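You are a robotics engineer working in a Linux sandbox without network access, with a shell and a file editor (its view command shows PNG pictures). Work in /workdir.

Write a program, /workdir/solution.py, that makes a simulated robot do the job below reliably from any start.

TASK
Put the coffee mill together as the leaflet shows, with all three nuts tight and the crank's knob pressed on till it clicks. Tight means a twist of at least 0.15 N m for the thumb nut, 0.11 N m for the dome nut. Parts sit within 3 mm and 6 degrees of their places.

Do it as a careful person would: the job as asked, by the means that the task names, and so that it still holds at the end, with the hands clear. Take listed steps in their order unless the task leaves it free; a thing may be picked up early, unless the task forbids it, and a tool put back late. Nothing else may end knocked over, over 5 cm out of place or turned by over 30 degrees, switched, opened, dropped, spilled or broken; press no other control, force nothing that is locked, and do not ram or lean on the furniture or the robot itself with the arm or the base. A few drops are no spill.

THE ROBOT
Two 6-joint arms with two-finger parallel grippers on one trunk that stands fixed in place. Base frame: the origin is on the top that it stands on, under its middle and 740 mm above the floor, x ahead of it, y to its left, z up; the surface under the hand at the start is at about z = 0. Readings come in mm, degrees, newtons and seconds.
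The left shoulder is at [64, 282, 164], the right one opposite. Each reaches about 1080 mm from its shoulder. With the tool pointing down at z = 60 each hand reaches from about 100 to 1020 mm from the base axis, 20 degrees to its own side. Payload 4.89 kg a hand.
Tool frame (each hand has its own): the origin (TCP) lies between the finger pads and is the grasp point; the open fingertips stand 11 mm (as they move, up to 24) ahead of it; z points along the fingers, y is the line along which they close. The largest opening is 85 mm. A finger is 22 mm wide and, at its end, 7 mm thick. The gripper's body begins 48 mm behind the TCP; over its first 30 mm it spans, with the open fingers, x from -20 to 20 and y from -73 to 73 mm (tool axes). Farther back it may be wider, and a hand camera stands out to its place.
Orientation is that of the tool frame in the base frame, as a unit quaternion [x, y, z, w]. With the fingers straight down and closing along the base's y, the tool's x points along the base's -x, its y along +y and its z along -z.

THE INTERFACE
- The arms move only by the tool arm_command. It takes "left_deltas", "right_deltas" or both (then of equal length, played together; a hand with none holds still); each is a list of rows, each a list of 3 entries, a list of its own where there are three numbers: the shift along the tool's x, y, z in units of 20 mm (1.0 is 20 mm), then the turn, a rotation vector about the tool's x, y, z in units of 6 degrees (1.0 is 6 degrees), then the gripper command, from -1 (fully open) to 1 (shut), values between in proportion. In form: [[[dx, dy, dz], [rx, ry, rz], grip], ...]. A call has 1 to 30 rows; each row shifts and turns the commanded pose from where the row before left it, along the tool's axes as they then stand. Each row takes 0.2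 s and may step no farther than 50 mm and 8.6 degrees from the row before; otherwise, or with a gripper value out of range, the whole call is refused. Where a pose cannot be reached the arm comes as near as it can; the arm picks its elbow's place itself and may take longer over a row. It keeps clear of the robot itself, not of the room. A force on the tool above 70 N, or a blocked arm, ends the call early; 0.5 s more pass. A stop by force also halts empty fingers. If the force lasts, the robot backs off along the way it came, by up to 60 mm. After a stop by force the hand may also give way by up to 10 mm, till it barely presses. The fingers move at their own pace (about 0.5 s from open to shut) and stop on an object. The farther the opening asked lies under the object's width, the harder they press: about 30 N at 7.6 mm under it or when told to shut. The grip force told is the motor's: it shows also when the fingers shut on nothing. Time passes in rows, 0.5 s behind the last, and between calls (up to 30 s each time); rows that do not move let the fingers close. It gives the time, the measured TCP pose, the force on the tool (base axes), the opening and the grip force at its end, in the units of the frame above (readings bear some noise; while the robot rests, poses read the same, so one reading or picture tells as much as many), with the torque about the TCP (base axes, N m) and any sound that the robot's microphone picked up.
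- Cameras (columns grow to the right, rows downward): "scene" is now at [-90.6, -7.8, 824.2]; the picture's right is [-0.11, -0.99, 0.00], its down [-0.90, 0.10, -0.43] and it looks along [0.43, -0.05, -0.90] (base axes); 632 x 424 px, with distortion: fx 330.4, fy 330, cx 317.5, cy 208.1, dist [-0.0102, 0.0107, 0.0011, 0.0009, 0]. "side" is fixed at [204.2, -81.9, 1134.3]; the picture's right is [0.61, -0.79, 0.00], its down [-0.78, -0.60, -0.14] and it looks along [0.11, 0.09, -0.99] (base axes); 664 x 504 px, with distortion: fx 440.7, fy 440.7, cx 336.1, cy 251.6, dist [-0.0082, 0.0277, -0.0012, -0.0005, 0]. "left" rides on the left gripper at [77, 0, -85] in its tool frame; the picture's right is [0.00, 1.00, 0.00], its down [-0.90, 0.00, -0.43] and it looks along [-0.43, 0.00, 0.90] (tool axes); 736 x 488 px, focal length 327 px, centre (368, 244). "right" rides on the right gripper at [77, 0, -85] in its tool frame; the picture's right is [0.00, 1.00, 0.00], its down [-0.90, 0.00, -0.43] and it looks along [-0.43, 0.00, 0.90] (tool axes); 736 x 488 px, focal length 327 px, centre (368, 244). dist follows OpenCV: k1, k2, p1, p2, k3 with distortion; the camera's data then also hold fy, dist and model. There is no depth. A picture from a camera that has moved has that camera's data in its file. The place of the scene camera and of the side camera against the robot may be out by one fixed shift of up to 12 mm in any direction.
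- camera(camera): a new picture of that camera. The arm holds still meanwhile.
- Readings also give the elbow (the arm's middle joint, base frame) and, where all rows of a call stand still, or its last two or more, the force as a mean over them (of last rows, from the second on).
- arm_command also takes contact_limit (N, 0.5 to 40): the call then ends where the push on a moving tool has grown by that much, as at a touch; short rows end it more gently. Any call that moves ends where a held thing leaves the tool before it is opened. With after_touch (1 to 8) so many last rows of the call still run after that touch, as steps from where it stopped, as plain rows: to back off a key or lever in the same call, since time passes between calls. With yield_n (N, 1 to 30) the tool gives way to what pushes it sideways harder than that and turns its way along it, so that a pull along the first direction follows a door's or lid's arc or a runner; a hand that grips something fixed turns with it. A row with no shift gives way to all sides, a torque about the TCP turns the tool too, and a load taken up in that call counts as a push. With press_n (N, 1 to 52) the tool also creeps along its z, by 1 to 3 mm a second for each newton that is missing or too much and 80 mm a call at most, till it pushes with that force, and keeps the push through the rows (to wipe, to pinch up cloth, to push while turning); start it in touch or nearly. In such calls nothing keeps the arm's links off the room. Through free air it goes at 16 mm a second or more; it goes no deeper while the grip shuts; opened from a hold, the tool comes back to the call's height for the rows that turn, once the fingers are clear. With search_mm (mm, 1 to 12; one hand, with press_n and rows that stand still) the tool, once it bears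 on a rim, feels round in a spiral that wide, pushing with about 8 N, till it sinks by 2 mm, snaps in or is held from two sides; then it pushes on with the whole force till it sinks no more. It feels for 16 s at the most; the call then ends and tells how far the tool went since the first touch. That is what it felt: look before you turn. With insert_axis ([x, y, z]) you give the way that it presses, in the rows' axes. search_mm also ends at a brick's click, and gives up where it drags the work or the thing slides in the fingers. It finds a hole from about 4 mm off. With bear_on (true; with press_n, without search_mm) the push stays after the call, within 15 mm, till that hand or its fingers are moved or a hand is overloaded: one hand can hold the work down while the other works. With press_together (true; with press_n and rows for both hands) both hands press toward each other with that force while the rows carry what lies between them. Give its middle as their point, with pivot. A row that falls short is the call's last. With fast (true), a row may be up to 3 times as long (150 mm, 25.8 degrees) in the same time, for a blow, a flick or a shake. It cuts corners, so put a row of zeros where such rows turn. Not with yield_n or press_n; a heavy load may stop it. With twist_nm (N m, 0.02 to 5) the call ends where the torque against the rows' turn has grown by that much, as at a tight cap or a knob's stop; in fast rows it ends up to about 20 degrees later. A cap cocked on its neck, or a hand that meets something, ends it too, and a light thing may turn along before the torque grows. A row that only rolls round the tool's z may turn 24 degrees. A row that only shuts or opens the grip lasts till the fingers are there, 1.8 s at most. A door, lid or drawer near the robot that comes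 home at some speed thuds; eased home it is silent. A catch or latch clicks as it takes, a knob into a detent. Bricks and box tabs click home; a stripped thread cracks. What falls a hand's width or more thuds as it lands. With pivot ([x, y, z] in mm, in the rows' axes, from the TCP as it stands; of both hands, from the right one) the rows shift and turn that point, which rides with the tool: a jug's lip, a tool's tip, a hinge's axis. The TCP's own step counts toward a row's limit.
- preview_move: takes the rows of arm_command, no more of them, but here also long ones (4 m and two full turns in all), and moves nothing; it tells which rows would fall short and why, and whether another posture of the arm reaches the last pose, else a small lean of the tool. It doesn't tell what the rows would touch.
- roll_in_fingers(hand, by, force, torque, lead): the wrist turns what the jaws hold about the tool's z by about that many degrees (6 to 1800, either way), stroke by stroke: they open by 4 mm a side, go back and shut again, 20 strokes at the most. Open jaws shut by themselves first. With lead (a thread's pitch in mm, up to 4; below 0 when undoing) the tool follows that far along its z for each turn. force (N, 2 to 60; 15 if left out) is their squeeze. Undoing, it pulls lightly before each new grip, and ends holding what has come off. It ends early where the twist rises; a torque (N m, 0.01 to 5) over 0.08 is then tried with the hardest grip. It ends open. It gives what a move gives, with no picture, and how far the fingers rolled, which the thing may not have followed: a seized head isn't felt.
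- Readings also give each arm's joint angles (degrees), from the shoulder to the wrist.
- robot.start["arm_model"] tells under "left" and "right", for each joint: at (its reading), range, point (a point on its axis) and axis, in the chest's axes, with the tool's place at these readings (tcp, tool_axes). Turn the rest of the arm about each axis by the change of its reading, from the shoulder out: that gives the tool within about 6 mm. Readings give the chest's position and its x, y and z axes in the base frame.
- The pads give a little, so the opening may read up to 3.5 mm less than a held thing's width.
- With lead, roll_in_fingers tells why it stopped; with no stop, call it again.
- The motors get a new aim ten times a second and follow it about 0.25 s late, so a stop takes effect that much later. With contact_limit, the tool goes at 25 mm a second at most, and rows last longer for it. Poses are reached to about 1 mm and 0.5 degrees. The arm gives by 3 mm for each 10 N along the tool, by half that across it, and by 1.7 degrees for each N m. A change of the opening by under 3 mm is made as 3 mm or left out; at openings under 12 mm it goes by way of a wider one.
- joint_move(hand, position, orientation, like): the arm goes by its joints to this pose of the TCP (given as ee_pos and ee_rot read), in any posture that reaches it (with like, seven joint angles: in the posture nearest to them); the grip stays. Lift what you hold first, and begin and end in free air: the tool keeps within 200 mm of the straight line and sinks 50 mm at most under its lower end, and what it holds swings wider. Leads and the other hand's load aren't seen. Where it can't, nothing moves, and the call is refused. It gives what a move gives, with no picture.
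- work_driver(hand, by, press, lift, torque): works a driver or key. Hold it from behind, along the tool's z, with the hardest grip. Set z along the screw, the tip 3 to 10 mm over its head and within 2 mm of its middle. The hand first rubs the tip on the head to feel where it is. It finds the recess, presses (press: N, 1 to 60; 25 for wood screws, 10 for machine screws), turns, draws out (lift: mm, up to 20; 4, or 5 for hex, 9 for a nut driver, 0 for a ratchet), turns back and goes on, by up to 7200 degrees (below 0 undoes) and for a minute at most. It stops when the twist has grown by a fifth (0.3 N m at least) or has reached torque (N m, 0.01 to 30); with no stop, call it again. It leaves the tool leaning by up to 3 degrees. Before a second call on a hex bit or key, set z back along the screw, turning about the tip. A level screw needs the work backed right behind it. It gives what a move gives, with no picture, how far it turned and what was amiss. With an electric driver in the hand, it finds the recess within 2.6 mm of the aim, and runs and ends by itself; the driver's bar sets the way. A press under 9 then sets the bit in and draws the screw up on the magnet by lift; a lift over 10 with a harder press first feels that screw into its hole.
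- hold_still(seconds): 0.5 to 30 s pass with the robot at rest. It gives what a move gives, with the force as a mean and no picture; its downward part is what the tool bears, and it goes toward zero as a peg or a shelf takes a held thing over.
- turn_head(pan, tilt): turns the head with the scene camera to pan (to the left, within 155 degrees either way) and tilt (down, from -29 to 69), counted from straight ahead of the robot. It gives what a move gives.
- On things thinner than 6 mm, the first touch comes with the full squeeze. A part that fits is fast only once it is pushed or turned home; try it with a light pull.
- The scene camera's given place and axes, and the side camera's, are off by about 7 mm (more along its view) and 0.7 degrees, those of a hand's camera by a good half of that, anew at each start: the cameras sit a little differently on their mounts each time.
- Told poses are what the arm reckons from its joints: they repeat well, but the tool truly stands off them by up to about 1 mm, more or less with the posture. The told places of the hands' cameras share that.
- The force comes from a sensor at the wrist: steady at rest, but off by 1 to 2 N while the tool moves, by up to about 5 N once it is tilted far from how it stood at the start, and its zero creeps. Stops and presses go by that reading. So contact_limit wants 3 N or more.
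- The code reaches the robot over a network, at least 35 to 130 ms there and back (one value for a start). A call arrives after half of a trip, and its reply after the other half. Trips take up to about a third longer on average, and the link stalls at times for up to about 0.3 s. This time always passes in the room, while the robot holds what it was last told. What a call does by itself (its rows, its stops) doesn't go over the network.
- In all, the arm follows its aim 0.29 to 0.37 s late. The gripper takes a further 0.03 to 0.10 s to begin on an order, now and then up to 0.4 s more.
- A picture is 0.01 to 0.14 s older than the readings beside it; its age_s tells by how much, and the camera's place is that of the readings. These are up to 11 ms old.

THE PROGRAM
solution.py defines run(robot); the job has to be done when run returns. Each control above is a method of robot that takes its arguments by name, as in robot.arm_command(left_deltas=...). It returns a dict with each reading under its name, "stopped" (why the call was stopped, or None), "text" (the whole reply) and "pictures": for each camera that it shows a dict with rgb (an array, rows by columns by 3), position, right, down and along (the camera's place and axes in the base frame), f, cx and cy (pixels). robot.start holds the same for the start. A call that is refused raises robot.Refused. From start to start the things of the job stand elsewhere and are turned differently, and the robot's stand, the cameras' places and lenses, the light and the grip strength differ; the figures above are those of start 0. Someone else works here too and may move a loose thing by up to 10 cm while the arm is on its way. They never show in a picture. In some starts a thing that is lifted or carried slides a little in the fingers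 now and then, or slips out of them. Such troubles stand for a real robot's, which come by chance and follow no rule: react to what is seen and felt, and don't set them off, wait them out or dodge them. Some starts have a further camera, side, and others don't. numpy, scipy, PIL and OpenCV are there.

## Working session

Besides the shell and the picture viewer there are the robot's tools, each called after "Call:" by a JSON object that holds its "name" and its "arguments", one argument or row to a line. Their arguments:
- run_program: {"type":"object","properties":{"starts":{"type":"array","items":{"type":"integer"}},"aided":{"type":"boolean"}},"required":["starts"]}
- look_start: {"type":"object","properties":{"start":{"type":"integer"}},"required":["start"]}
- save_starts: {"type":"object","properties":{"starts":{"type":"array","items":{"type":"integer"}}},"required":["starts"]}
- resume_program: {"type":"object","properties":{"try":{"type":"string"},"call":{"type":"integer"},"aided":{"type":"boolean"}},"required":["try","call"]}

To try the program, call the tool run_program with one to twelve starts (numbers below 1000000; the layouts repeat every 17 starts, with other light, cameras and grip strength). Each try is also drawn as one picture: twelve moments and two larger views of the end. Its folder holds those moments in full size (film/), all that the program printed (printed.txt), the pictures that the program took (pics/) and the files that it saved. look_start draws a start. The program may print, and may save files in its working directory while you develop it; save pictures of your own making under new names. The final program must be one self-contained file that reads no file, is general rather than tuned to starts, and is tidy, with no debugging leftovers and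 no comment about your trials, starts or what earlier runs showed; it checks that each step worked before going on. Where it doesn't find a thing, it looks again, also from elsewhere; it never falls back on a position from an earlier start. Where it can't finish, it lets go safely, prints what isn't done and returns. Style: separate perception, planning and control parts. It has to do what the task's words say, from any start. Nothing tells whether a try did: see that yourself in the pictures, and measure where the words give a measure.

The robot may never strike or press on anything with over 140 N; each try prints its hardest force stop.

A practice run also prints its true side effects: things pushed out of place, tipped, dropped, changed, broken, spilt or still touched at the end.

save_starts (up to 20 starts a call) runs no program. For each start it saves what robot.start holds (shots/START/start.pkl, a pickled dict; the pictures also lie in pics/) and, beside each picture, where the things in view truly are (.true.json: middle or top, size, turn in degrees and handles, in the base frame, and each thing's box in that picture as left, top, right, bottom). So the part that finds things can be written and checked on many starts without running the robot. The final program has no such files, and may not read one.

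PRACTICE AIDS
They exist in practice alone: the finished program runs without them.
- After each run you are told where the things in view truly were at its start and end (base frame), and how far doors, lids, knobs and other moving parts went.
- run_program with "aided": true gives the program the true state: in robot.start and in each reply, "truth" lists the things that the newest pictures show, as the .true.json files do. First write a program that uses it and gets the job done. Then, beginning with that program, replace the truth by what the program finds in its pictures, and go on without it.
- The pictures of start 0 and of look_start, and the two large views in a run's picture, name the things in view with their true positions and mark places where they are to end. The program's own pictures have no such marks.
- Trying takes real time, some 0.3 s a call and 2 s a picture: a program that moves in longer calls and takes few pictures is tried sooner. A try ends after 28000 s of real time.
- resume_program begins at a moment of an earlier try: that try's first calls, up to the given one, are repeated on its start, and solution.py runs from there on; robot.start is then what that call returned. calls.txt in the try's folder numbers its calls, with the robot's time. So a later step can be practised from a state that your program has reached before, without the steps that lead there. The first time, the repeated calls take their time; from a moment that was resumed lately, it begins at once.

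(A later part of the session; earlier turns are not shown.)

```bash
cd /workdir; cat src/70_job.py
```

```text
class Seat(typing.NamedTuple):
    """Where a part goes: its poses in the frame of its `base`, the grasps for it and the heights to look from.

    On its way the part may `drift` that far in the fingers.  Seated, it is drawn to one side of its play by the
    shift `bias`.  Let go, it may stand `proud` of its seat until it is pressed home, or `sag` until it is clamped.
    After so many `tries` it is put aside and all is measured anew.
    """
    poses: list
    grasps: list
    looks: tuple = ()
    base: Kind = CASE
    drift: float = 8.0
    bias: tuple = ()
    proud: float = 0.0
    sag: np.ndarray = np.eye(4)
    tries: int = 3


def spun(pose, angles=range(0, 360, 15)):
    return [pose @ turn("z", angle) for angle in angles]


SEATS = {
    DRAWER: Seat([shift(0, -19, 15)], [Grasp(wall.turned(), -20, 0, 2) for wall in DRAWER.pinches[:2]]),
    SHAFT: Seat(spun(shift(z=62)), [Grasp(SHAFT.pinches[0])], (34,)),
    RING: Seat(spun(shift(z=79.5), (0, 180)), [Grasp(RING.pinches[0], -21, 0, -9)], (112, 20)),
    HOPPER: Seat(spun(shift(z=86.5), (-20, 0, 20, 160, 180, 200)), [Grasp(pinch) for pinch in HOPPER.pinches[:2]],
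                 (106, 26)),
    # The crank's weight tilts the shaft as far as the bridge lets it, so the bridge is drawn the other way.
    BRIDGE: Seat(spun(shift(z=130), (0, 180)), [Grasp(BRIDGE.pinches[0])], (64, 24), bias=(0, -2, 0)),
    THUMB_NUT: Seat(spun(shift(55, 0, 139)), [Grasp(THUMB_NUT.pinches[0])], (28, 16), drift=3.0),
    BUSH: Seat(spun(shift(z=139)), [Grasp(BUSH.pinches[0])], (54,)),
    WHEEL: Seat(spun(shift(z=148)), [Grasp(WHEEL.pinches[0])], (45,)),
    CRANK: Seat([flat_pose(0, 0, 90, 158)], [Grasp(CRANK.pinches[0]), Grasp(CRANK.pinches[0].turned())], (36, 25),
                sag=shift(z=0.5) @ turn("y", 6.5), tries=1),
    DOME_NUT: Seat(spun(shift(z=170)), [Grasp(DOME_NUT.pinches[0])], (26, 15), drift=3.0),
    KNOB: Seat(spun(shift(85, 0, 10)), [Grasp(KNOB.pinches[0])], (34, 23), CRANK, proud=2.5),
}
PITCH = 1.0
# In this order, the first nut's turning drags the bridge toward its bias, not away from it.
STUDS = [SEATS[THUMB_NUT]._replace(poses=spun(shift(x, 0, 139))) for x in (-55, 55)]
CRANK_HOLDS = [Grasp(Pinch((85, 0, 1), 20, 9, 180 + swing, slack=22, cost=abs(swing) / 60), lean, 2, 6)
               for swing in (0, 14, -14) for lean in (58, 66)]
CRANK_TURNS = [Grasp(CRANK.pinches[1]), Grasp(CRANK.pinches[1].turned())]


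def drawer_lane(case_pose):
    """Where the drawer is held before the case, and the shifts that the hand makes from there."""
    steps = [(0, 82, 0), (44, -15, 50), (-44, -15, 50), (44, 55, 0), (-44, 55, 0)]
    return [(case_pose @ shift(0, -138, 16), 0.0)], [case_pose[:3, :3] @ step for step in steps]


class Assembly(Scout):
    """The leaflet's steps."""

    def spot_mill(self, pictures, within=4, without=()):
        """Measures where the mill stands and, once the crank is on, which way that points."""
        case, crank = self.one(CASE), self.one(CRANK)
        if not any(self.spot(case, pictures, span, without) for span in (within, 14)):
            raise Lost(case, "is no longer in its place")
        if crank.holder is case:
            group = self.group(crank)
            match = Match([(part.kind.solid, part.pose) for part in group], case.pose, pictures, self.scenery(group))
            spread = (0.3, 0.3, 1.0, 0, 0, 2)
            known = copy.copy(match).refine(spread).rate()
            match.scan(0, 0, 0, 0, 0, np.arange(-180, 180, 1.5)).refine(spread).rate()
            match = match if match.support > known.support + 0.12 else known
            crank.local = turn("z", yaw_of(inverse(case.pose) @ match.frame)) @ crank.local

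    def inspect(self):
        """Measures the mill from above."""
        place = self.one(CASE).pose[:2, 3]
        arm = self.go_to_any([(tool_pose((*place, 250), yaw, lean), abs(lean) / 10)
                              for yaw in range(0, 360, 15) for lean in (0, 20, -20, 40)])
        if arm is None:
            raise NoWay("no hand can get over the mill")
        self.spot_mill([arm.look()], 8)

    # -- case and drawer ------------------------------------------------------

    def choose_stand(self):
        """A pose for the case at which the mill can be built, and the parts that have to make way first."""
        case = self.one(CASE)
        loose = [thing for thing in self.things if thing is not case]
        movable = functools.cache(lambda thing: self.errand(thing, loose).within_reach())
        for pose, in_the_way in itertools.islice(stands(case, loose, self.room(self.things)), 600):
            room = self.room(in_the_way + [case, self.one(DRAWER)])
            reaches = self.reaches(room)
            works = [Stop([(pose @ place, 0.0) for place in SEATS[kind].poses[::3]], room, reaches)
                     .holds(SEATS[kind].grasps[0]) for kind in (RING, THUMB_NUT, KNOB)]
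            if any(sum(min(hold[0] for hold in holds) < 1.5 for holds in work.values()) < 2 for work in works):
                continue
            places, way = drawer_lane(pose)
            lane = Stop(places, room, reaches, way)
            if not any(hold[0] < 1.5 for grasp in SEATS[DRAWER].grasps
                       for holds in lane.holds(grasp).values() for hold in holds):
                continue
            mill = [Thing(CASE, pose)] + [Thing(kind, pose @ SEATS[kind].poses[0]) for kind in (HOPPER, CRANK)]
            in_the_way += [thing for thing in loose if thing not in in_the_way
                           and np.linalg.norm(thing.pose[:2, 3] - pose[:2, 3]) < 190
                           and not self.errand(thing, self.things, mill).within_reach()]
            if all(map(movable, in_the_way)) and (np.allclose(pose, case.footing) or self.case_move(pose, in_the_way)):
                return pose, in_the_way
        raise StepFailed("there is no place for the case with room for the drawer before it")

    def case_move(self, pose, without=()):
        errand = self.errand(self.one(CASE), without)
        return cheapest_transfer(errand.here, errand.stop([(pose, 0.0)]), CASE.grasps[:12])

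    def place_case(self):
        """Stands the case where both hands reach it, with a free lane before its opening."""
        case = self.one(CASE)
        pose, in_the_way = self.choose_stand()
        self.reserved = [Thing(CASE, pose), Thing(DRAWER, pose @ shift(y=-138))]
        for thing in in_the_way:
            self.move_aside(thing)
        if not np.allclose(pose, case.footing):
            plan = self.case_move(pose)
            if plan is None:
                raise StepFailed("no hand can move the case")
            self.carry(case, plan)
            self.inspect()

    def fit_drawer(self):
        """Slides the drawer most of the way in by its side wall, then pushes it home by its knob."""
        case, drawer = self.one(CASE), self.one(DRAWER)
        if drawer.holder is not case:
            self.find_opening()
            self.place_case()
            self.slide_drawer(case, drawer, SEATS[DRAWER])
        if not self.close_drawer():
            raise Lost(drawer, "is not in the case")
        self.reserved = []

    def slide_drawer(self, case, drawer, seat):
        plan = self.stage(drawer, seat.grasps, *drawer_lane(case.pose))
        self.take(drawer, plan)
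        arm = plan.arm

        def at(y, z):
            return case.pose @ shift(0, y, z) @ inverse(drawer.local)

        self.travel(arm, at(-140, 22))
        for lift in (16, 17, 15):
            picture = arm.look()
            self.gauge_carried(arm, picture)
            self.spot_mill([picture])
            arm.feel(at(-140, lift), at(-135, lift))
            arm.feel(at(-132, lift), at(-58, lift), force=7.0)
            if (inverse(case.pose) @ drawer.pose)[1, 3] > -80:
                self.release(arm, case, case.pose @ shift(0, (inverse(case.pose) @ drawer.pose)[1, 3], 15))
                arm.move(shift(*case.pose[:3, :3] @ (0, -12, 40)) @ arm.aim)
                return
            arm.move(at(-140, lift), at(-140, 22))
            self.check_hold(arm)
        raise StepFailed("the drawer does not go into its opening")

    def gauge_drawer(self, drawer, picture):
        """Measures how far the drawer stands out of the case; None if it is not seen there."""
        self.spot_mill([picture], 6, [drawer])
        home = drawer.holder.pose @ SEATS[DRAWER].poses[0]
        match = Match([(DRAWER.solid, home)], home, [picture], self.scenery([drawer]))
        if match.scan(0, np.arange(-60, 3.1, 1.0), 0, 0, 0, 0).refine((0.5, 2, 0.5, 0, 0, 0.5)).rate().support < 0.35:
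            return None
        out = -(inverse(home) @ match.pose)[1, 3]
        drawer.hand_to(drawer.holder, home @ shift(y=-out))
        return out

    def close_drawer(self):
        """Pushes on the drawer's knob till a look shows that it is home; tells whether it was seen in the case."""
        case, drawer = self.one(CASE), self.one(DRAWER)

        def way(yaw, lean):
            back, start, end = (case.pose @ tool_pose((0, y, 32), yaw, lean) @ shift(z=-Gripper.tip(0))
                                for y in (-145, drawer.local[1, 3] - 87, -90.5))
            return raised(back, 70), start, end

        room = self.room([drawer])
        reaches, stances = self.reaches(room), [(-90, -28), (-90, -18), (90, 30), (90, 10)]
        costs = [rank + min(room.crowding(way(*stance), 0).max(), 10) for rank, stance in enumerate(stances)]
        pushes = [(reaches[arm].effort(way(*stance))[0] + arm.parked + cost, arm, stance)
                  for arm in self.arms for cost, stance in zip(costs, stances)]
        _, arm, stance = min(pushes, key=lambda push: push[0])
        self.travel(arm, way(*stance)[0], 0)
        for allowed in (1.0, 1.5, 2.0):
            out = self.gauge_drawer(drawer, arm.look())
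            if out is None or out < allowed:
                return out is not None
            above, start, end = way(*stance)
            if not arm.feel(raised(start, 50), start, force=8.0):
                raise StepFailed("the fingers met something before the drawer")
            for _ in range(3):
                if arm.feel(end, force=10.0, step=3.0) or np.linalg.norm(arm.pose[:3, 3] - end[:3, 3]) < 5:
                    break
            arm.move(shift(*case.pose[:3, 1] * -14) @ arm.aim, above)
            drawer.local = SEATS[DRAWER].poses[0]
        raise StepFailed("the drawer does not go home")

    def check_drawer(self):
        """Closes the drawer again if it has slid out while the mill was worked on."""
        if not self.close_drawer():
            raise StepFailed("the drawer is not to be seen in the case")

    # -- parts that are set on from above -------------------------------------

    def bring(self, thing, seat, costs=None):
        """Fetches the part and holds it over its seat; returns the arm and the chosen pose on the seat."""
        base = self.one(seat.base)
        places = [(base.pose @ pose, cost) for pose, cost in zip(seat.poses, costs or itertools.repeat(0.0))]
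        plan = self.stage(thing, seat.grasps, places, [(0, 0, seat.looks[0])])
        self.take(thing, plan)
        self.travel(plan.arm, raised(plan.goal, seat.looks[0]) @ inverse(thing.local))
        return plan.arm, inverse(base.pose) @ plan.goal

    def over(self, arm, seat, place, height):
        """The tool pose that holds the part at a height over its seat."""
        return raised(self.one(seat.base).pose @ place, height) @ inverse(self.load(arm).local)

    def standoff(self, arm, seat, place):
        """How far the held part is above its seat."""
        self.check_hold(arm)
        return (inverse(self.one(seat.base).pose @ place) @ self.load(arm).pose)[2, 3]

    def measure(self, arm, seat, pictures=()):
        """Measures the held part and the mill; a part that has slid too far has to be taken anew."""
        load, picture = self.load(arm), arm.look()
        drift = self.gauge_carried(arm, picture)
        self.spot_mill([*pictures, picture])
        if drift > seat.drift:
            load.slides += 1
            raise StepFailed(f"the {load.kind.name} has slid in the fingers")
        return picture

    def lower(self, arm, seat, place, pictures=()):
        """Lowers the part, correcting at each height to look from, till it meets something; returns its standoff."""
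        for upper, under in zip(seat.looks, seat.looks[1:] + (-6,)):
            self.measure(arm, seat, pictures)
            if not arm.feel(self.over(arm, seat, place, upper - 2), self.over(arm, seat, place, under), force=4.0):
                break
        return self.standoff(arm, seat, place)

    def leave(self, arm, thing, seat, place):
        """Lets go of a part that sits on the mill, and checks in a picture that it stays."""
        thing.holder, thing.local = self.one(seat.base), place @ seat.sag
        if seat.bias:
            arm.move(shift(*thing.holder.pose[:3, :3] @ seat.bias) @ arm.aim)
        arm.jaws(arm.grasp.opening)
        arm.move(raised(arm.aim, 60))
        picture = arm.look()
        self.spot_mill([picture])
        match = Match([(thing.kind.solid, thing.pose)], thing.pose, [picture], self.scenery([thing]))
        if match.scan(*[np.arange(-2, 2.1, 1.0)] * 2, 0, 0, 0, 0).rate().support < 0.15 and match.share > 0.2:
            raise Lost(thing, "has not stayed in its place")

    def fit(self, kind, seat=None, costs=None):
        """Sets a part on its seat; where it hangs up, feels round for the way down, and else tries anew."""
        thing, seat = self.one(kind), seat or SEATS[kind]
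        if thing.holder is not None:
            return
        arm, place = self.bring(thing, seat, costs)
        for attempt in range(seat.tries):
            gap = self.lower(arm, seat, place)
            if gap > 2.5 + seat.proud:
                arm.press(10, search_mm=2 + attempt)
                self.measure(arm, seat)
                gap = self.standoff(arm, seat, place)
            if -8 < gap < 2.5 + seat.proud + attempt / 2:
                return self.leave(arm, thing, seat, place)
            arm.move(raised(arm.aim, max(0, seat.looks[0] - gap)))
        raise StepFailed(f"the {kind.name} comes to rest {abs(gap):.0f} mm off its seat")

    def fit_crank(self):
        """Sets the crank on the shaft's square, pointing sideways so that a hand can hold it later."""
        case, seat = self.one(CASE), SEATS[CRANK]
        if self.one(CRANK).holder is case:
            return
        pictures = self.look_round(min(self.arms, key=lambda arm: arm.parked), (*case.pose[:2, 3], 190))
        self.spot_mill(pictures)
        angle = square_angle(case.pose @ SEATS[SHAFT].poses[0], pictures, self.scenery())
        poses = spun(seat.poses[0], angle + np.arange(0, 360, 90))
        costs = [0.0 if self.crank_holds(case.pose @ pose) else 3.0 for pose in poses]
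        self.fit(CRANK, seat._replace(poses=poses), costs)

    def level_crank(self, swing=0.0):
        """The pose of the fitted crank if it is lifted level and swung on by some degrees."""
        return self.one(CASE).pose @ flat_pose(0, 0, yaw_of(self.one(CRANK).local) + swing, SEATS[CRANK].poses[0][2, 3])

    def crank_holds(self, pose):
        """The ways, best first, as (cost, arm, grasp), to hold the crank while the other hand turns the dome nut."""
        room, found = self.room(self.group(self.one(CASE))), []
        reaches = self.reaches(room)
        for arm, grasp in itertools.product(self.arms, CRANK_HOLDS):
            turner = self.other(arm).kinematics
            joints = turner.solve(tool_pose((*pose[:2, 3], 205), 90 * turner.side))
            if joints is not None and room.crowding([pose @ grasp.tool], grasp.opening)[0] < np.inf:
                sweep = np.vstack([turner.links(np.r_[joints[:5], spin]) for spin in range(-160, 161, 20)])
                tool = pose @ grasp.tool
                cost = max(Reach(arm.kinematics, sweep, room).effort([tool])[0],
                           reaches[arm].effort([tool, raised(tool, 50)])[0])
                found.append((cost + grasp.cost - CRANK_HOLDS[0].cost, arm, grasp))
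        return sorted((hold for hold in found if hold[0] < 2.8), key=lambda hold: hold[0])

    def turn_crank(self, angle):
        """Turns the crank by its arm till it points along `angle` in the case's frame."""
        crank = self.one(CRANK)

        def swings():
            left = wrap(angle - yaw_of(crank.local))
            return np.linspace(0, left, 2 + int(abs(left) / 7))

        for _ in range(5):
            if abs(swings()[-1]) < 1.2:
                return
            reaches = self.reaches(self.room())
            arcs = [(arm, grasp, *reaches[arm].stretch([self.level_crank(swing) @ grasp.tool for swing in swings()]))
                    for arm in self.arms for grasp in CRANK_TURNS]
            arm, grasp, count, _ = max(arcs, key=lambda arc: arc[2] - (arc[3] + 0.5 * arc[0].parked) / 10)
            if count < 2:
                break
            self.travel(arm, raised(crank.pose @ grasp.tool, 55), grasp.opening)
            self.spot_mill([arm.look()])
            self.grip(arm, crank, grasp, crank.pose @ grasp.tool, 50)
            hold, steps = inverse(crank.pose) @ arm.aim, swings()[:count]
            arm.play([self.level_crank(swing) @ hold for swing in steps])
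            crank.local = turn("z", steps[-1]) @ crank.local
            arm.jaws(grasp.opening)
            arm.move(raised(arm.aim, 70))
            self.spot_mill([arm.look()])
        raise StepFailed("the crank does not come to point as the leaflet shows")

    # -- nuts and knob --------------------------------------------------------

    def start_nut(self, arm, nut, seat, place):
        """Sets the held nut on its stud and turns it under a light push till a light pull shows that it has caught."""
        free = arm.weigh()
        for attempt in range(3):
            first = self.measure(arm, seat)
            swing = -Arm.STROKE / 2 - arm.wound
            arm.spin(swing, 0)
            place = place @ turn("z", -swing)
            gap = self.lower(arm, seat, place, [first])
            if attempt:
                arm.press(6, search_mm=2)
            axis = flat_pose(*nut.pose[:2, 3])
            arm.press(4, [axis @ turn("z", -part) @ inverse(axis) @ arm.aim for part in np.linspace(0, Arm.STROKE, 40)])
            self.check_hold(arm)
            place, seated = place @ turn("z", -Arm.STROKE), arm.pose
            for lift in (4, 7, max(12.0, seat.looks[0] - gap)):
                arm.play(between(arm.aim, raised(seated, lift), 4.1))
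                if arm.weigh() > free + 1.4:
                    arm.play(between(arm.aim, seated, 4.1) + [seated])
                    return nut.hand_to(self.one(CASE))
        raise StepFailed(f"the {nut.kind.name} does not catch on its thread")

    def return_to_nut(self, arm, nut, seat):
        """Brings the open fingers round a nut that has caught on its stud."""
        def at():
            return flat_pose(*nut.pose[:2, 3], 90 * arm.kinematics.side, nut.pose[2, 3]) @ seat.grasps[0].tool

        self.travel(arm, raised(at(), 40), seat.grasps[0].opening, alone=False)
        self.spot_mill([arm.look()])
        arm.feel(raised(at(), 35), at(), force=8.0)

    def tighten(self, arm, nut, seat, torque):
        """Runs down a nut that the fingers are at, in long strokes while it turns freely, and tightens it."""
        grasp = arm.grasp = seat.grasps[0]

        def centred():
            return nut.pose @ turn("z", tool_yaw(arm.aim) - tool_yaw(nut.pose)) @ grasp.tool

        nut.local, stalls = flat_pose(*nut.local[:2, 3], z=nut.local[2, 3]), 0
        while stalls < 2 and nut.local[2, 3] > seat.poses[0][2, 3] + 1.0:
            arm.spin(-Arm.STROKE / 2 - arm.wound, grasp.width + 10, centred())
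            stalls += not arm.spin(Arm.STROKE, 0, twist_nm=0.09)
            if arm.gap < grasp.width - 6:
                raise Lost(nut, "has come off its stud")
            nut.local[2, 3] -= PITCH * (arm.wound + Arm.STROKE / 2) / 360
        arm.spin(-75 - arm.wound, grasp.width + 10, centred())
        for _ in range(4):
            arm.roll(1800, force=15, torque=torque, lead=PITCH)
            if "torque asked" in arm.text:
                nut.local = seat.poses[0]
                arm.jaws(grasp.opening)
                arm.move(raised(arm.aim, 60))
                return
        raise StepFailed(f"the {nut.kind.name} does not come tight")

    def fit_thumb_nut(self, seat):
        stud = self.one(CASE).pose @ seat.poses[0]
        nuts = [(np.linalg.norm((stud - thing.pose)[:2, 3]), thing) for thing in self.things if thing.kind is THUMB_NUT]
        _, nut = min((pair for pair in nuts if pair[1].holder is None or pair[0] < 20), key=lambda pair: pair[0])
        if nut.holder is None:
            arm, place = self.bring(nut, seat)
            self.start_nut(arm, nut, seat, place)
        else:
            arm = min(self.arms, key=lambda arm: arm.parked)
            self.return_to_nut(arm, nut, seat)
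        self.tighten(arm, nut, seat, 0.22)

    def fit_dome_nut(self):
        """One hand keeps the crank from turning, loosely so that it can rise level; the other screws the nut on."""
        case, crank, nut, seat = self.one(CASE), self.one(CRANK), self.one(DOME_NUT), SEATS[DOME_NUT]
        if not self.crank_holds(self.level_crank()):
            swings = (swing for swing in sorted(range(-180, 180, 15), key=abs)
                      if all(self.crank_holds(self.level_crank(swing + play)) for play in (-4, 4)))
            self.turn_crank(yaw_of(crank.local) + next(swings, 0))
        holds = self.crank_holds(self.level_crank())
        if not holds:
            raise StepFailed("no hand can hold the crank")
        _, holder, grasp = holds[0]
        arm, plan = self.other(holder), None
        if nut.holder is None:
            holding = holder.kinematics.links(holder.kinematics.solve(self.level_crank() @ grasp.tool))
            plan = self.stage(nut, seat.grasps, [(case.pose @ pose, 0.0) for pose in seat.poses],
                              [(0, 0, seat.looks[0])], {arm: Reach(arm.kinematics, holding, self.room([nut]))})
        self.travel(holder, raised(self.level_crank() @ grasp.tool, 45), grasp.opening)
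        self.spot_mill([holder.look()])
        self.grip(holder, crank, grasp, self.level_crank() @ grasp.tool, 40)
        holder.jaws(grasp.width + 3.5)
        if plan is None:
            self.return_to_nut(arm, nut, seat)
        else:
            place = flat_pose(0, 0, yaw_of(plan.goal) - yaw_of(case.pose)) @ seat.poses[0]
            self.take(nut, plan, alone=False)
            self.travel(arm, self.over(arm, seat, place, seat.looks[0]), alone=False)
            self.start_nut(arm, nut, seat, place)
        self.tighten(arm, nut, seat, 0.17)
        crank.hand_to(case, self.level_crank())
        holder.jaws(grasp.opening)
        self.travel(arm, arm.parking, alone=False)
        self.inspect()

    def fit_knob(self):
        """Sets the knob on the crank's pin and presses on its top with shut fingers, ever harder, till it clicks."""
        knob = self.one(KNOB)
        if knob.holder is None:
            for arm in self.arms:
                arm.sounds = []
            self.fit(KNOB)
        if any(arm.heard("snap", "click") for arm in self.arms):
            return

        def over_top(height, yaw):
            return tool_pose(apply(knob.pose, (0, 0, KNOB.solid.high[2] + Gripper.tip(0) + height)), yaw)

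        arm = self.go_to_any([(over_top(25, yaw), 0.0) for yaw in range(0, 360, 15)], 0)
        if arm is None:
            raise StepFailed("no hand can get over the knob")
        self.spot_mill([arm.look()])
        if arm.feel(over_top(20, tool_yaw(arm.aim)), over_top(-10, tool_yaw(arm.aim)), force=4.0):
            raise Lost(knob, "is not on the crank's pin")
        for force in (14, 24, 34, 44, 52, 52):
            arm.press(force, [arm.aim] * 5)
            if arm.heard("snap", "click"):
                break
        arm.move(raised(arm.aim, 50))
        if not arm.heard("snap", "click"):
            raise StepFailed("the knob does not click")
        self.spot_mill([arm.look()])

    # -- the whole job --------------------------------------------------------

    def steps(self):
        """The job as (name, action) pairs, in the leaflet's order."""
        def setting(*kinds):
            return [(f"fit the {kind.name}", functools.partial(self.fit, kind)) for kind in kinds]

        aligning = functools.partial(self.turn_crank, yaw_of(SEATS[CRANK].poses[0]))
        return [("find the parts", self.explore), ("put in the drawer", self.fit_drawer),
                *setting(SHAFT, RING, HOPPER, BRIDGE),
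                ("tighten the first thumb nut", functools.partial(self.fit_thumb_nut, STUDS[0])),
                ("tighten the second thumb nut", functools.partial(self.fit_thumb_nut, STUDS[1])),
                *setting(BUSH, WHEEL), ("fit the crank", self.fit_crank), ("tighten the dome nut", self.fit_dome_nut),
                ("turn the crank as the leaflet shows", aligning), ("press on the knob", self.fit_knob),
                ("check the crank's direction", aligning), ("check that the drawer is shut", self.check_drawer)]

    def persist(self, action, tries=10):
        """Runs a step till it works out, with a recovery after each failure; gives up after three collisions."""
        for attempt in range(tries):
            try:
                if attempt:
                    self.recover()
                action()
                return self.choose_parking()
            except StepFailed as trouble:
                if attempt == tries - 1 or self.bumps > 2:
                    raise
                print(f"Trying again: {trouble}.")

    def withdraw(self):
        """Opens fingers that are shut on a fitted part; if both hands are at work, parks them, the upper first."""
        for arm in self.arms:
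            if not self.load(arm) and arm.opening < arm.gap - 2:
                arm.jaws(arm.gap + 14)
        if not any(arm.parked for arm in self.arms):
            arm = min(self.arms, key=lambda arm: arm.aim[2, 2])
            self.travel(arm, arm.parking, alone=False)

    def recover(self):
        """Finds what has gone astray, measures the mill anew and empties the hands."""
        self.withdraw()
        if len(self.things) == len(KINDS):
            for thing in self.things:
                if thing.astray:
                    self.find_again(thing)
            with contextlib.suppress(NoWay):
                self.inspect()
            for arm in filter(self.load, self.arms):
                self.put_away(arm)

    def let_go(self):
        """Empties and parks both hands, as far as that can be done."""
        with contextlib.suppress(StepFailed):
            self.withdraw()
        for arm in sorted(self.arms, key=lambda arm: arm.parked):
            with contextlib.suppress(StepFailed):
                if self.load(arm):
                    self.put_away(arm)
            with contextlib.suppress(StepFailed):
                if self.load(arm):
                    arm.feel(raised(arm.aim, -arm.aim[2, 3]), force=4.0)
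                    self.release(arm)
                if not arm.parked:
                    self.travel(arm, arm.parking, alone=False)


def run(robot):
    assembly = Assembly(robot)
    steps = assembly.steps()
    try:
        while steps:
            assembly.persist(steps[0][1])
            steps.pop(0)
        print("The coffee mill is put together.")
    except Exception as trouble:
        print(f"Stopped: {trouble}. Not done: " + "; ".join(name for name, _ in steps) + ".")
    assembly.let_go()
```

```bash
cd /workdir; cat src/65_scout.py src/60_hands.py
```

```text
class Scout(Workshop):
    """Finds the parts on the table, at first and whenever one has gone astray."""
    STATIONS = [(460, -400, 60), (420, -280, 30), (380, 80, -30), (460, -160, 60), (260, -160, 150), (260, -340, 120)]
    CLOSER = [(x, y) for y in range(-440, 441, 220) for x in ((160, 320, 470) if abs(y) < 300 else (300, 470))]
    TABLE = (0, -600), (640, 600)

    def snap(self, arm):
        """A picture in which it is known what the robot's own limbs hide."""
        other, picture = self.other(arm), arm.look()
        picture.limbs = Limbs(np.vstack([Room.MAST, arm.kinematics.links(arm.joints)[:6],
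                                         other.kinematics.links(other.joints)]))
        return picture

    def survey(self):
        """Pictures of the whole table from high above, by both hands."""
        pictures = []
        for arm in sorted(self.arms, key=lambda arm: arm.parked):
            for x, y, yaw in self.STATIONS:
                pose = tool_pose((x, arm.kinematics.side * y, 330), arm.kinematics.side * yaw, -25)
                with contextlib.suppress(NoWay):
                    self.travel(arm, pose, None if self.load(arm) else 85)
                    pictures.append(self.snap(arm))
        return pictures

    def look_over(self, places):
        """A picture of each of these places that a hand can get over, from nearer by."""
        pictures = []
        for place in places:
            options = [(tool_pose((*place, z), yaw, lean) @ shift(back), abs(lean + 25) / 20 + z / 60 + back / 60)
                       for z in (230, 320) for yaw in range(0, 360, 30) for lean, back in ((-25, 0), (0, 0), (0, 120))]
            arm = self.go_to_any(options, 85)
            if arm:
                pictures.append(self.snap(arm))
        return pictures

    def look_round(self, arm, point):
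        """Three pictures with the open hand over a point, the wrist turned between them."""
        middle = arm.kinematics.solve(tool_pose(point, 90 * arm.kinematics.side))
        if middle is None:
            raise StepFailed(f"the {arm.hand} arm does not reach {np.round(point)}")
        pictures = []
        for spin in np.array([-70, 0, 70]) * (-1 if arm.joints[5] > 0 else 1):
            self.travel(arm, arm.kinematics.frames(np.r_[middle[:5], spin])[5], 85)
            pictures.append(arm.look())
        return pictures

    def discover(self, kinds, overview):
        """Adds a part of each of these kinds to the things; looks again from nearer by for those not seen."""
        for again in (False, True):
            overview, missing = Overview(self.look_over(self.CLOSER), *self.TABLE) if again else overview, []
            for kind in kinds:
                pose = overview.find(kind, self.things, kind.usual_rest)
                if pose is None:
                    missing.append(kind)
                else:
                    self.things.append(Thing(kind, pose))
            if not missing:
                return
            kinds = missing
        raise StepFailed("not found: " + ", ".join(kind.name for kind in kinds))

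    def explore(self):
        """Finds all parts, and whatever else stands on the table."""
        self.things, self.fixed = [], Room.round_robot(TALL)
        for arm in self.arms:
            arm.move(raised(arm.aim, max(0.0, arm.parking[2, 3] - arm.aim[2, 3])), arm.parking)
        pictures = self.survey()
        for arm in self.arms:
            calibrate_on_fingers([picture for picture in pictures if picture.mount is arm.mount])
        self.discover([CASE], Overview(pictures, *self.TABLE))
        self.fixed = Room.round_robot(obstacle_heights(pictures, self.things, Room.CHART))
        self.calibrate()
        self.discover(KINDS[1:], Overview(pictures, *self.TABLE))
        self.fixed = Room.round_robot(obstacle_heights(pictures, self.things, Room.CHART))
        self.depth = max(self.depth, *(thing.pose[0, 3] + 75 for thing in self.things))

    def calibrate(self):
        """Learns how each hand's camera sits, from the case seen at three turns of the wrist."""
        case = self.one(CASE)
        for arm in sorted(self.arms, key=lambda arm: arm.parked):
            pictures = self.look_round(arm, (*case.pose[:2, 3], 210))
            calibrate_on_fingers(pictures)
            if not self.spot(case, pictures, 10):
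                raise StepFailed("the case is no longer in its place")
            pose = calibrate_on_solid(pictures, CASE.solid, case.pose, [])
            case.local = flat_pose(*pose[:2, 3], yaw_of(pose), pose[2, 3])

    def find_opening(self):
        """Looks at the case from the side, to tell the face with the drawer's opening from the opposite one."""
        case, contrasts = self.one(CASE), {}
        for flip in (0, 180):
            face = case.pose @ turn("z", flip) @ shift(y=-58)
            options = [(face @ turn("z", bearing) @ tool_pose((0, -away, z), 90, lean), abs(bearing) / 20 + z / 50)
                       for bearing in range(-45, 46, 15) for away, z in ((130, 165), (90, 165), (150, 230))
                       for lean in (0, 15)]
            arm = self.go_to_any(options, 85)
            if arm:
                picture = arm.look()
                self.spot(case, [picture], 6)
                contrasts[flip] = lintel_contrast(picture, case.pose @ turn("z", flip))
        if not contrasts:
            raise StepFailed("no hand can look at the case's front or back")
        case.local = case.local @ turn("z", max((0, 180), key=lambda flip: contrasts.get(flip, 0.33)))

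    def find_again(self, thing):
        """Looks for a part round its last place, then all over the table, and takes note of others that have moved."""
        place = np.clip(thing.pose[:2, 3], *self.TABLE)
        searches = [(lambda: self.look_over(place + [(-50, -60), (60, 0), (-50, 60)]), (place - 170, place + 170)),
                    (self.survey, self.TABLE), (lambda: self.look_over(self.CLOSER), self.TABLE)]
        for look, (low, high) in searches:
            overview = Overview(look(), low, high)
            moved = [part for part in self.things if part is not thing and part.holder is None
                     and np.all((low < part.pose[:2, 3]) & (part.pose[:2, 3] < high))
                     and overview.pictures and not self.spot(part, overview.pictures, 6)]
            for part in [thing] + moved if overview.pictures else ():
                self.locate(part, overview, moved)
            if not thing.astray:
                return self.examine(thing)
        raise StepFailed(f"the {thing.kind.name} is nowhere to be seen")

    def locate(self, thing, overview, doubtful):
        group, before = self.group(thing), thing.pose
        known = [part for part in self.things if part not in group and part.holder not in self.arms
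                 and not (part in doubtful and part.kind is not thing.kind)]
        fitted = [(part.kind.solid, inverse(before) @ part.pose) for part in group[1:]]
        pose = overview.find(thing.kind, known, thing.kind.rests_toward(before)[-1], fitted, thing.misses)
        if pose is not None:
            flipped = thing.kind is CASE and abs(wrap(yaw_of(pose) - yaw_of(before))) > 90
            thing.local, thing.astray = pose @ turn("z", 180 * flipped), False


class NoWay(StepFailed):
    """An arm has no clear way to a pose, and has not moved."""


class Lost(StepFailed):
    """A part is not where it was thought to be; it is marked as astray."""

    def __init__(self, thing, why):
        super().__init__(f"the {thing.kind.name} {why}")
        thing.lose()


class Workshop:
    """Both arms and what is known of the table; moves, takes and sets down parts."""

    def __init__(self, robot):
        self.robot, self.arms = robot, [Arm(robot, hand) for hand in HANDS]
        self.things, self.reserved, self.shunned, self.bumps = [], [], [], 0
        self.fixed, self.depth = Room.round_robot(TALL), 610.0

    def one(self, kind):
        return next(thing for thing in self.things if thing.kind is kind)

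    def other(self, arm):
        return self.arms[arm is self.arms[0]]

    def load(self, arm):
        return next((thing for thing in self.things if thing.holder is arm), None)

    def group(self, thing):
        """The thing and all that is fitted to it."""
        return [thing] + [part for fitted in self.things if fitted.holder is thing for part in self.group(fitted)]

    def scenery(self, without=()):
        return [(thing.kind.solid, thing.pose) for thing in self.things if thing not in without]

    def room(self, without=(), extra=()):
        standing = [thing for thing in self.things if thing not in without and thing.holder not in self.arms]
        return Room(self.fixed, standing + list(extra), self.depth, self.shunned)

    def reaches(self, room):
        """For each arm, what it can reach while the other is parked."""
        parked = {arm: arm.kinematics.links(arm.kinematics.solve(arm.parking)) for arm in self.arms}
        return {arm: Reach(arm.kinematics, parked[self.other(arm)], room) for arm in self.arms}

    # -- moving ---------------------------------------------------------------

    def travel(self, arm, pose, opening=None, alone=True):
        """Takes the tool to `pose` over everything on the table; if `alone`, the other arm is parked first."""
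        other, load = self.other(arm), self.load(arm)
        if alone and not other.parked:
            self.travel(other, other.parking, alone=False)
        gaps = np.linspace(arm.gap, arm.gap if opening is None else opening, 3).round()
        skin = np.vstack([Gripper.skin(gap)[::2] for gap in set(gaps)])
        if load:
            skin = np.vstack([skin, apply(load.local, load.kind.solid.skin[::len(load.kind.solid.skin) // 300])])
        reach = Reach(arm.kinematics, other.kinematics.links(other.joints), self.room())
        for _ in range(2):
            legs = reach.route(arm.aim, pose, skin)
            if legs is None:
                raise NoWay(f"the {arm.hand} arm has no clear way to {pose[:3, 3].round()}")
            arrived = True
            if opening is not None and abs(opening - arm.opening) > 1:
                if legs[0][-1][2, 3] > arm.aim[2, 3] + 2:
                    arrived = arm.play(legs.pop(0))
                arm.opening = opening if arrived else arm.opening
            arrived = arrived and arm.play([stop for leg in legs for stop in leg + leg[-1:]] + [pose])
            self.check_hold(arm)
            if arrived:
                return
            if arm.stopped:
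                self.bumps += 1
                loose = [thing for thing in self.things if thing.holder is None]
                if loose:
                    nearest = min(loose, key=lambda thing: np.linalg.norm((thing.pose - arm.pose)[:2, 3]))
                    raise Lost(nearest, f"may have been in the {arm.hand} arm's way")
                break
        raise StepFailed(f"the {arm.hand} arm stopped on its way: {arm.stopped or 'it fell short'}")

    def go_to_any(self, options, opening=None):
        """Takes the handiest arm to the best of the (pose, cost) options; returns that arm, None if none can."""
        reaches, found = self.reaches(self.room()), []
        for arm, (pose, cost) in itertools.product(self.arms, options):
            strain, joints = reaches[arm].effort([pose])
            if strain < np.inf and reaches[arm].passable([joints], Gripper.skin(85)[::2]):
                busy = arm.parked + 5 * bool(self.load(arm))
                found.append((cost + strain + busy + np.abs(joints - arm.joints).max() / 200, arm, pose))
        for _, arm, pose in sorted(found, key=lambda option: option[0])[:8]:
            with contextlib.suppress(NoWay):
                self.travel(arm, pose, None if self.load(arm) else opening)
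                return arm
        return None

    def choose_parking(self):
        """Lets each arm wait as far out as its shoulder can swing without meeting a part."""
        for arm, reach in self.reaches(self.room()).items():
            arm.parking = arm.berths[max(0, reach.stretch(arm.berths)[0] - 1)]

    def check_hold(self, arm):
        load = self.load(arm)
        if load and arm.gap < max(arm.grasp.width - 6, 0.25 * arm.grasp.width):
            raise Lost(load, "slipped out of the fingers")

    # -- measuring ------------------------------------------------------------

    def spot(self, thing, pictures, within=8.0, without=()):
        """Measures a thing that stands on the table, with what is fitted to it; tells whether it was seen."""
        group = [part for part in self.group(thing) if part not in without]
        members = [(part.kind.solid, part.pose) for part in group]
        turns = thing.kind.shows_turn(thing.pose)
        span = np.arange(-within, within + 0.1, 1.0)
        match = Match(members, thing.footing, pictures, self.scenery(group))
        match.scan(span, span, 0, 0, 0, np.linspace(-0.8, 0.8, 7) * within if turns else 0)
        match.refine((2, 2, 0.3 if thing.kind is CASE else 0.1, 0, 0, 2 * turns)).rate()
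        seen = match.support > 0.35 and match.share > 0.1
        if seen:
            thing.local = match.pose
        return seen

    def confirm(self, thing, picture):
        """Makes sure from close by that a part lies as it was thought to."""
        if not self.spot(thing, [picture], 12):
            raise Lost(thing, "is no longer in its place")
        if thing.kind in (DRAWER, CRANK):
            others = self.scenery([thing])
            support = Match([(thing.kind.solid, thing.pose)], thing.pose, [picture], others).rate().support
            turned = end_for_end(thing.kind, thing.pose, [picture], others)
            if turned.support > support + 0.08:
                thing.local = turned.pose
                raise StepFailed(f"the {thing.kind.name} lies the other way round")

    def examine(self, thing):
        """Looks at a part that may have tumbled from close by and from two sides, to see how it lies."""
        place, pictures, others = apply(thing.pose, thing.kind.solid.middle)[:2], [], self.scenery([thing])

        def view(away, yaw, lean):
            pose = tool_pose((*place, 10), yaw, lean) @ shift(z=-away)
            blocked = hidden(apply(thing.pose, thing.kind.solid.skin[::90]), (pose @ Gripper.CAMERA)[:3, 3], others)
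            same = sum(max(0.0, 1 - abs(wrap(yaw - tool_yaw(picture.tool))) / 120) for picture in pictures)
            return pose, away / 40 + abs(lean) / 15 + 3 * same + 8 * blocked.mean()

        for _ in range(2 * (len(thing.kind.rests) > 1)):
            arm = self.go_to_any([view(away, yaw, lean) for away in (65, 100, 150) for yaw in range(0, 360, 20)
                                  for lean in (0, 25)], 85)
            pictures += [arm.look()] if arm else []
        if pictures:
            match = likeliest_lie(thing.kind, thing.pose, pictures, others)
            if match.support > 0.3:
                thing.local = match.pose

    def in_fingers(self, arm, picture, shape):
        """A match for the held part that moves along the pads, along their closing line and upward."""
        frame = shift(*apply(arm.pose, arm.grasp.middle)) @ turn("z", tool_yaw(arm.pose))
        return Match([(shape, self.load(arm).pose)], frame, [picture])

    def gauge_gripped(self, arm):
        """Measures where the fingers have taken a part that still stands."""
        load, picture = self.load(arm), arm.look()
        match = self.in_fingers(arm, picture, load.kind.solid).scan(np.arange(-4, 4.1, 0.5), 0, 0, 0, 0, 0, blur=1.0)
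        match.refine((1, 0.3, 0, 0, 0, 0.5 * bool(load.kind.period)), (3, 2, 2, 1.5)).rate()
        if match.support > 0.3:
            load.hand_to(arm, match.pose)
        arm.taken, arm.imprint = load.local, Imprint(picture, load.kind.solid, load.pose)

    def gauge_carried(self, arm, picture):
        """Measures the held part anew; returns how far it has slid or swung since it was taken, in mm or degrees.

        Reflections can feign a move, so a shiny part, and one that has seemed to slide before, need more proof.
        """
        load, near = self.load(arm), np.arange(-3, 3.1, 0.5)
        spin, doubt = 0.3 * bool(load.kind.period), 0.14 * (1 + load.kind.shiny) + 0.06 * load.slides
        firm, shifted, slid = (self.in_fingers(arm, picture, arm.imprint) for _ in range(3))
        firm.refine((0.15, 0.2, 0.15, 0, 0.1, spin), (2, 2, 1.5, 1.5))
        shifted.scan(near, 0, near, 0, (-3, 0, 3), 0, blur=1.0).refine((1, 0.2, 1, 0.3, 1.5, spin), (3, 2, 2, 1.5))
        slid.scan(0, 0, np.arange(-12, 2.1, 0.5), 0, np.arange(-14, 14.1, 2.0), 0, blur=1.0)
        slid.refine((0.2, 0.2, 1.5, 0.3, 1.5, spin), (3, 2, 2, 1.5))
        match = max((firm, shifted, slid), key=lambda match: match.rate().support - doubt * (match is not firm))
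        if match.support > 0.3:
            load.hand_to(arm, match.pose)
        grip = shift(*arm.grasp.middle)
        drift = untwist(inverse(grip) @ load.local @ inverse(arm.taken) @ grip)
        return max(np.linalg.norm(drift[:3]), np.linalg.norm(drift[3:]))

    # -- taking and setting down ----------------------------------------------

    def grip(self, arm, thing, grasp, tool, height):
        """Comes down from `height` over the pose `tool` and shuts the fingers on the thing there."""
        arm.feel(raised(tool, height), tool, force=8.0)
        why = "is not free: the fingers do not get down to it"
        if arm.pose[2, 3] < tool[2, 3] + 2.5:
            arm.jaws(0)
            arm.grasp, why = grasp, f"is not as it seemed: the fingers closed to {arm.gap:.1f} mm on it"
            if max(grasp.width - 4, 0.25 * grasp.width) < arm.gap < grasp.width + 2:
                return
            arm.jaws(grasp.opening)
        arm.move(raised(tool, height))
        raise Lost(thing, why) if thing.holder is None else StepFailed(f"the {thing.kind.name} {why}")

    def take(self, thing, plan, alone=True):
        """Grips the thing as planned, after a last look at it."""
        arm, grasp = plan.arm, plan.grasp
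        thing.local = plan.source
        tool = thing.pose @ grasp.tool
        top = apply(thing.pose, thing.kind.solid.skin)[:, 2].max()
        height = np.clip(top + 45 - tool[2, 3], 40, 80)
        try:
            self.travel(arm, raised(tool, height), grasp.opening, alone)
            self.confirm(thing, arm.look())
            tool = thing.pose @ grasp.tool
            self.grip(arm, thing, grasp, tool, height)
        except StepFailed:
            self.shunned.append(tool)
            raise
        off = apply(inverse(arm.pose), tool[:3, 3])
        thing.holder, thing.local = arm, shift(off[0], 0, off[2]) @ inverse(grasp.tool)
        self.gauge_gripped(arm)

    def release(self, arm, holder=None, pose=None):
        self.load(arm).hand_to(holder, pose)
        arm.jaws(arm.grasp.opening)

    def set_down(self, arm, goal):
        """Stands what the arm holds on the table."""
        thing = self.load(arm)
        self.travel(arm, raised(goal, 25) @ inverse(thing.local))
        self.gauge_carried(arm, arm.look())
        arm.feel(raised(goal, 12) @ inverse(thing.local), raised(goal, -5) @ inverse(thing.local),
                 force=8.0 if thing.kind is CASE else 4.0)
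        self.check_hold(arm)
        if thing.pose[2, 3] - goal[2, 3] > 10:
            self.reserved.append(Thing(thing.kind, goal))
            raise StepFailed(f"the {thing.kind.name} came down on something")
        self.release(arm, None, goal)

    def carry(self, thing, plan):
        self.take(thing, plan)
        self.set_down(plan.arm, plan.goal)
        if min(plan.source[2, 2], plan.goal[2, 2]) < 0.95:
            self.examine(thing)

    def put_away(self, arm):
        """Sets what the arm holds on a free spot."""
        thing = self.load(arm)
        errand = self.errand(thing)
        for rest in thing.kind.rests:
            holds = errand.stop(itertools.islice(errand.free_spots(rest), 60)).holds(arm.grasp).get(arm, [])
            for _, _, goal in sorted(holds, key=lambda hold: hold[0])[:8]:
                with contextlib.suppress(NoWay):
                    return self.set_down(arm, goal)
        raise StepFailed(f"there is no free spot for the {thing.kind.name}")

    # -- fetching -------------------------------------------------------------

    def errand(self, thing, without=(), extra=()):
        """Planning for one part, as if the things in `without` were gone and those in `extra` were there."""
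        room = self.room([thing, *without], extra)
        spare = self.room([thing, *without], [*extra, *self.reserved])
        return Errand(thing, room, spare, self.reaches(room), self.one(CASE).pose[:2, 3])

    def nudge(self, thing):
        """Pushes a part along the table, if there is a way, to where it has more room."""
        plan = self.errand(thing).shove()
        if plan is not None:
            arm, start, end = plan
            self.travel(arm, raised(start, 70), 0)
            self.confirm(thing, arm.look())
            if arm.feel(raised(start, 60), start, force=6.0):
                arm.feel(end, force=8.0)
            arm.move(raised(arm.aim, 70))

    def make_room(self, thing):
        """Moves away a neighbour that keeps the hands from the thing; as a last resort, pushes the thing clear."""
        loose = [part for part in self.things if part.holder is None and part is not thing and part.kind is not CASE]
        loose.sort(key=lambda part: np.linalg.norm(part.pose[:2, 3] - thing.pose[:2, 3]))
        for count in range(1, 4):
            if self.errand(thing, loose[:count]).within_reach():
                for part in reversed(loose[:count]):
                    plan = self.errand(part).aside()
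                    if plan is not None:
                        return self.carry(part, plan)
        if any(np.linalg.norm(miss - thing.pose[:2, 3]) < 15 for miss in thing.misses):
            self.nudge(thing)
        raise Lost(thing, "lies where no hand can get at it")

    def move_aside(self, thing):
        for _ in range(4):
            plan = self.errand(thing).aside()
            if plan is not None:
                return self.carry(thing, plan)
            self.make_room(thing)
        raise StepFailed(f"there is no free spot for the {thing.kind.name}")

    def stage(self, thing, grasps, places, way, reaches=None):
        """Plans to bring the thing to one of the places at the mill; first moves it to a handier spot if need be.

        If `reaches` are given, they hold for that last transfer.
        """
        for attempt in range(8):
            errand = self.errand(thing)
            target = Stop(places, self.room([thing] + self.group(self.one(CASE))), reaches or errand.reaches, way)
            if not any(target.holds(grasp) for grasp in grasps):
                break
            plan = errand.onward(thing.pose, target, grasps) if thing.upright else None
            relay = errand.relay(target, grasps) if plan is None or plan.cost - plan.grasp.cost > 5 + attempt else None
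            if relay is not None:
                self.carry(thing, relay)
            elif plan is not None:
                return plan
            elif errand.within_reach():
                self.move_aside(thing)
            else:
                self.make_room(thing)
        raise StepFailed(f"no hand can bring the {thing.kind.name} to its place")
```

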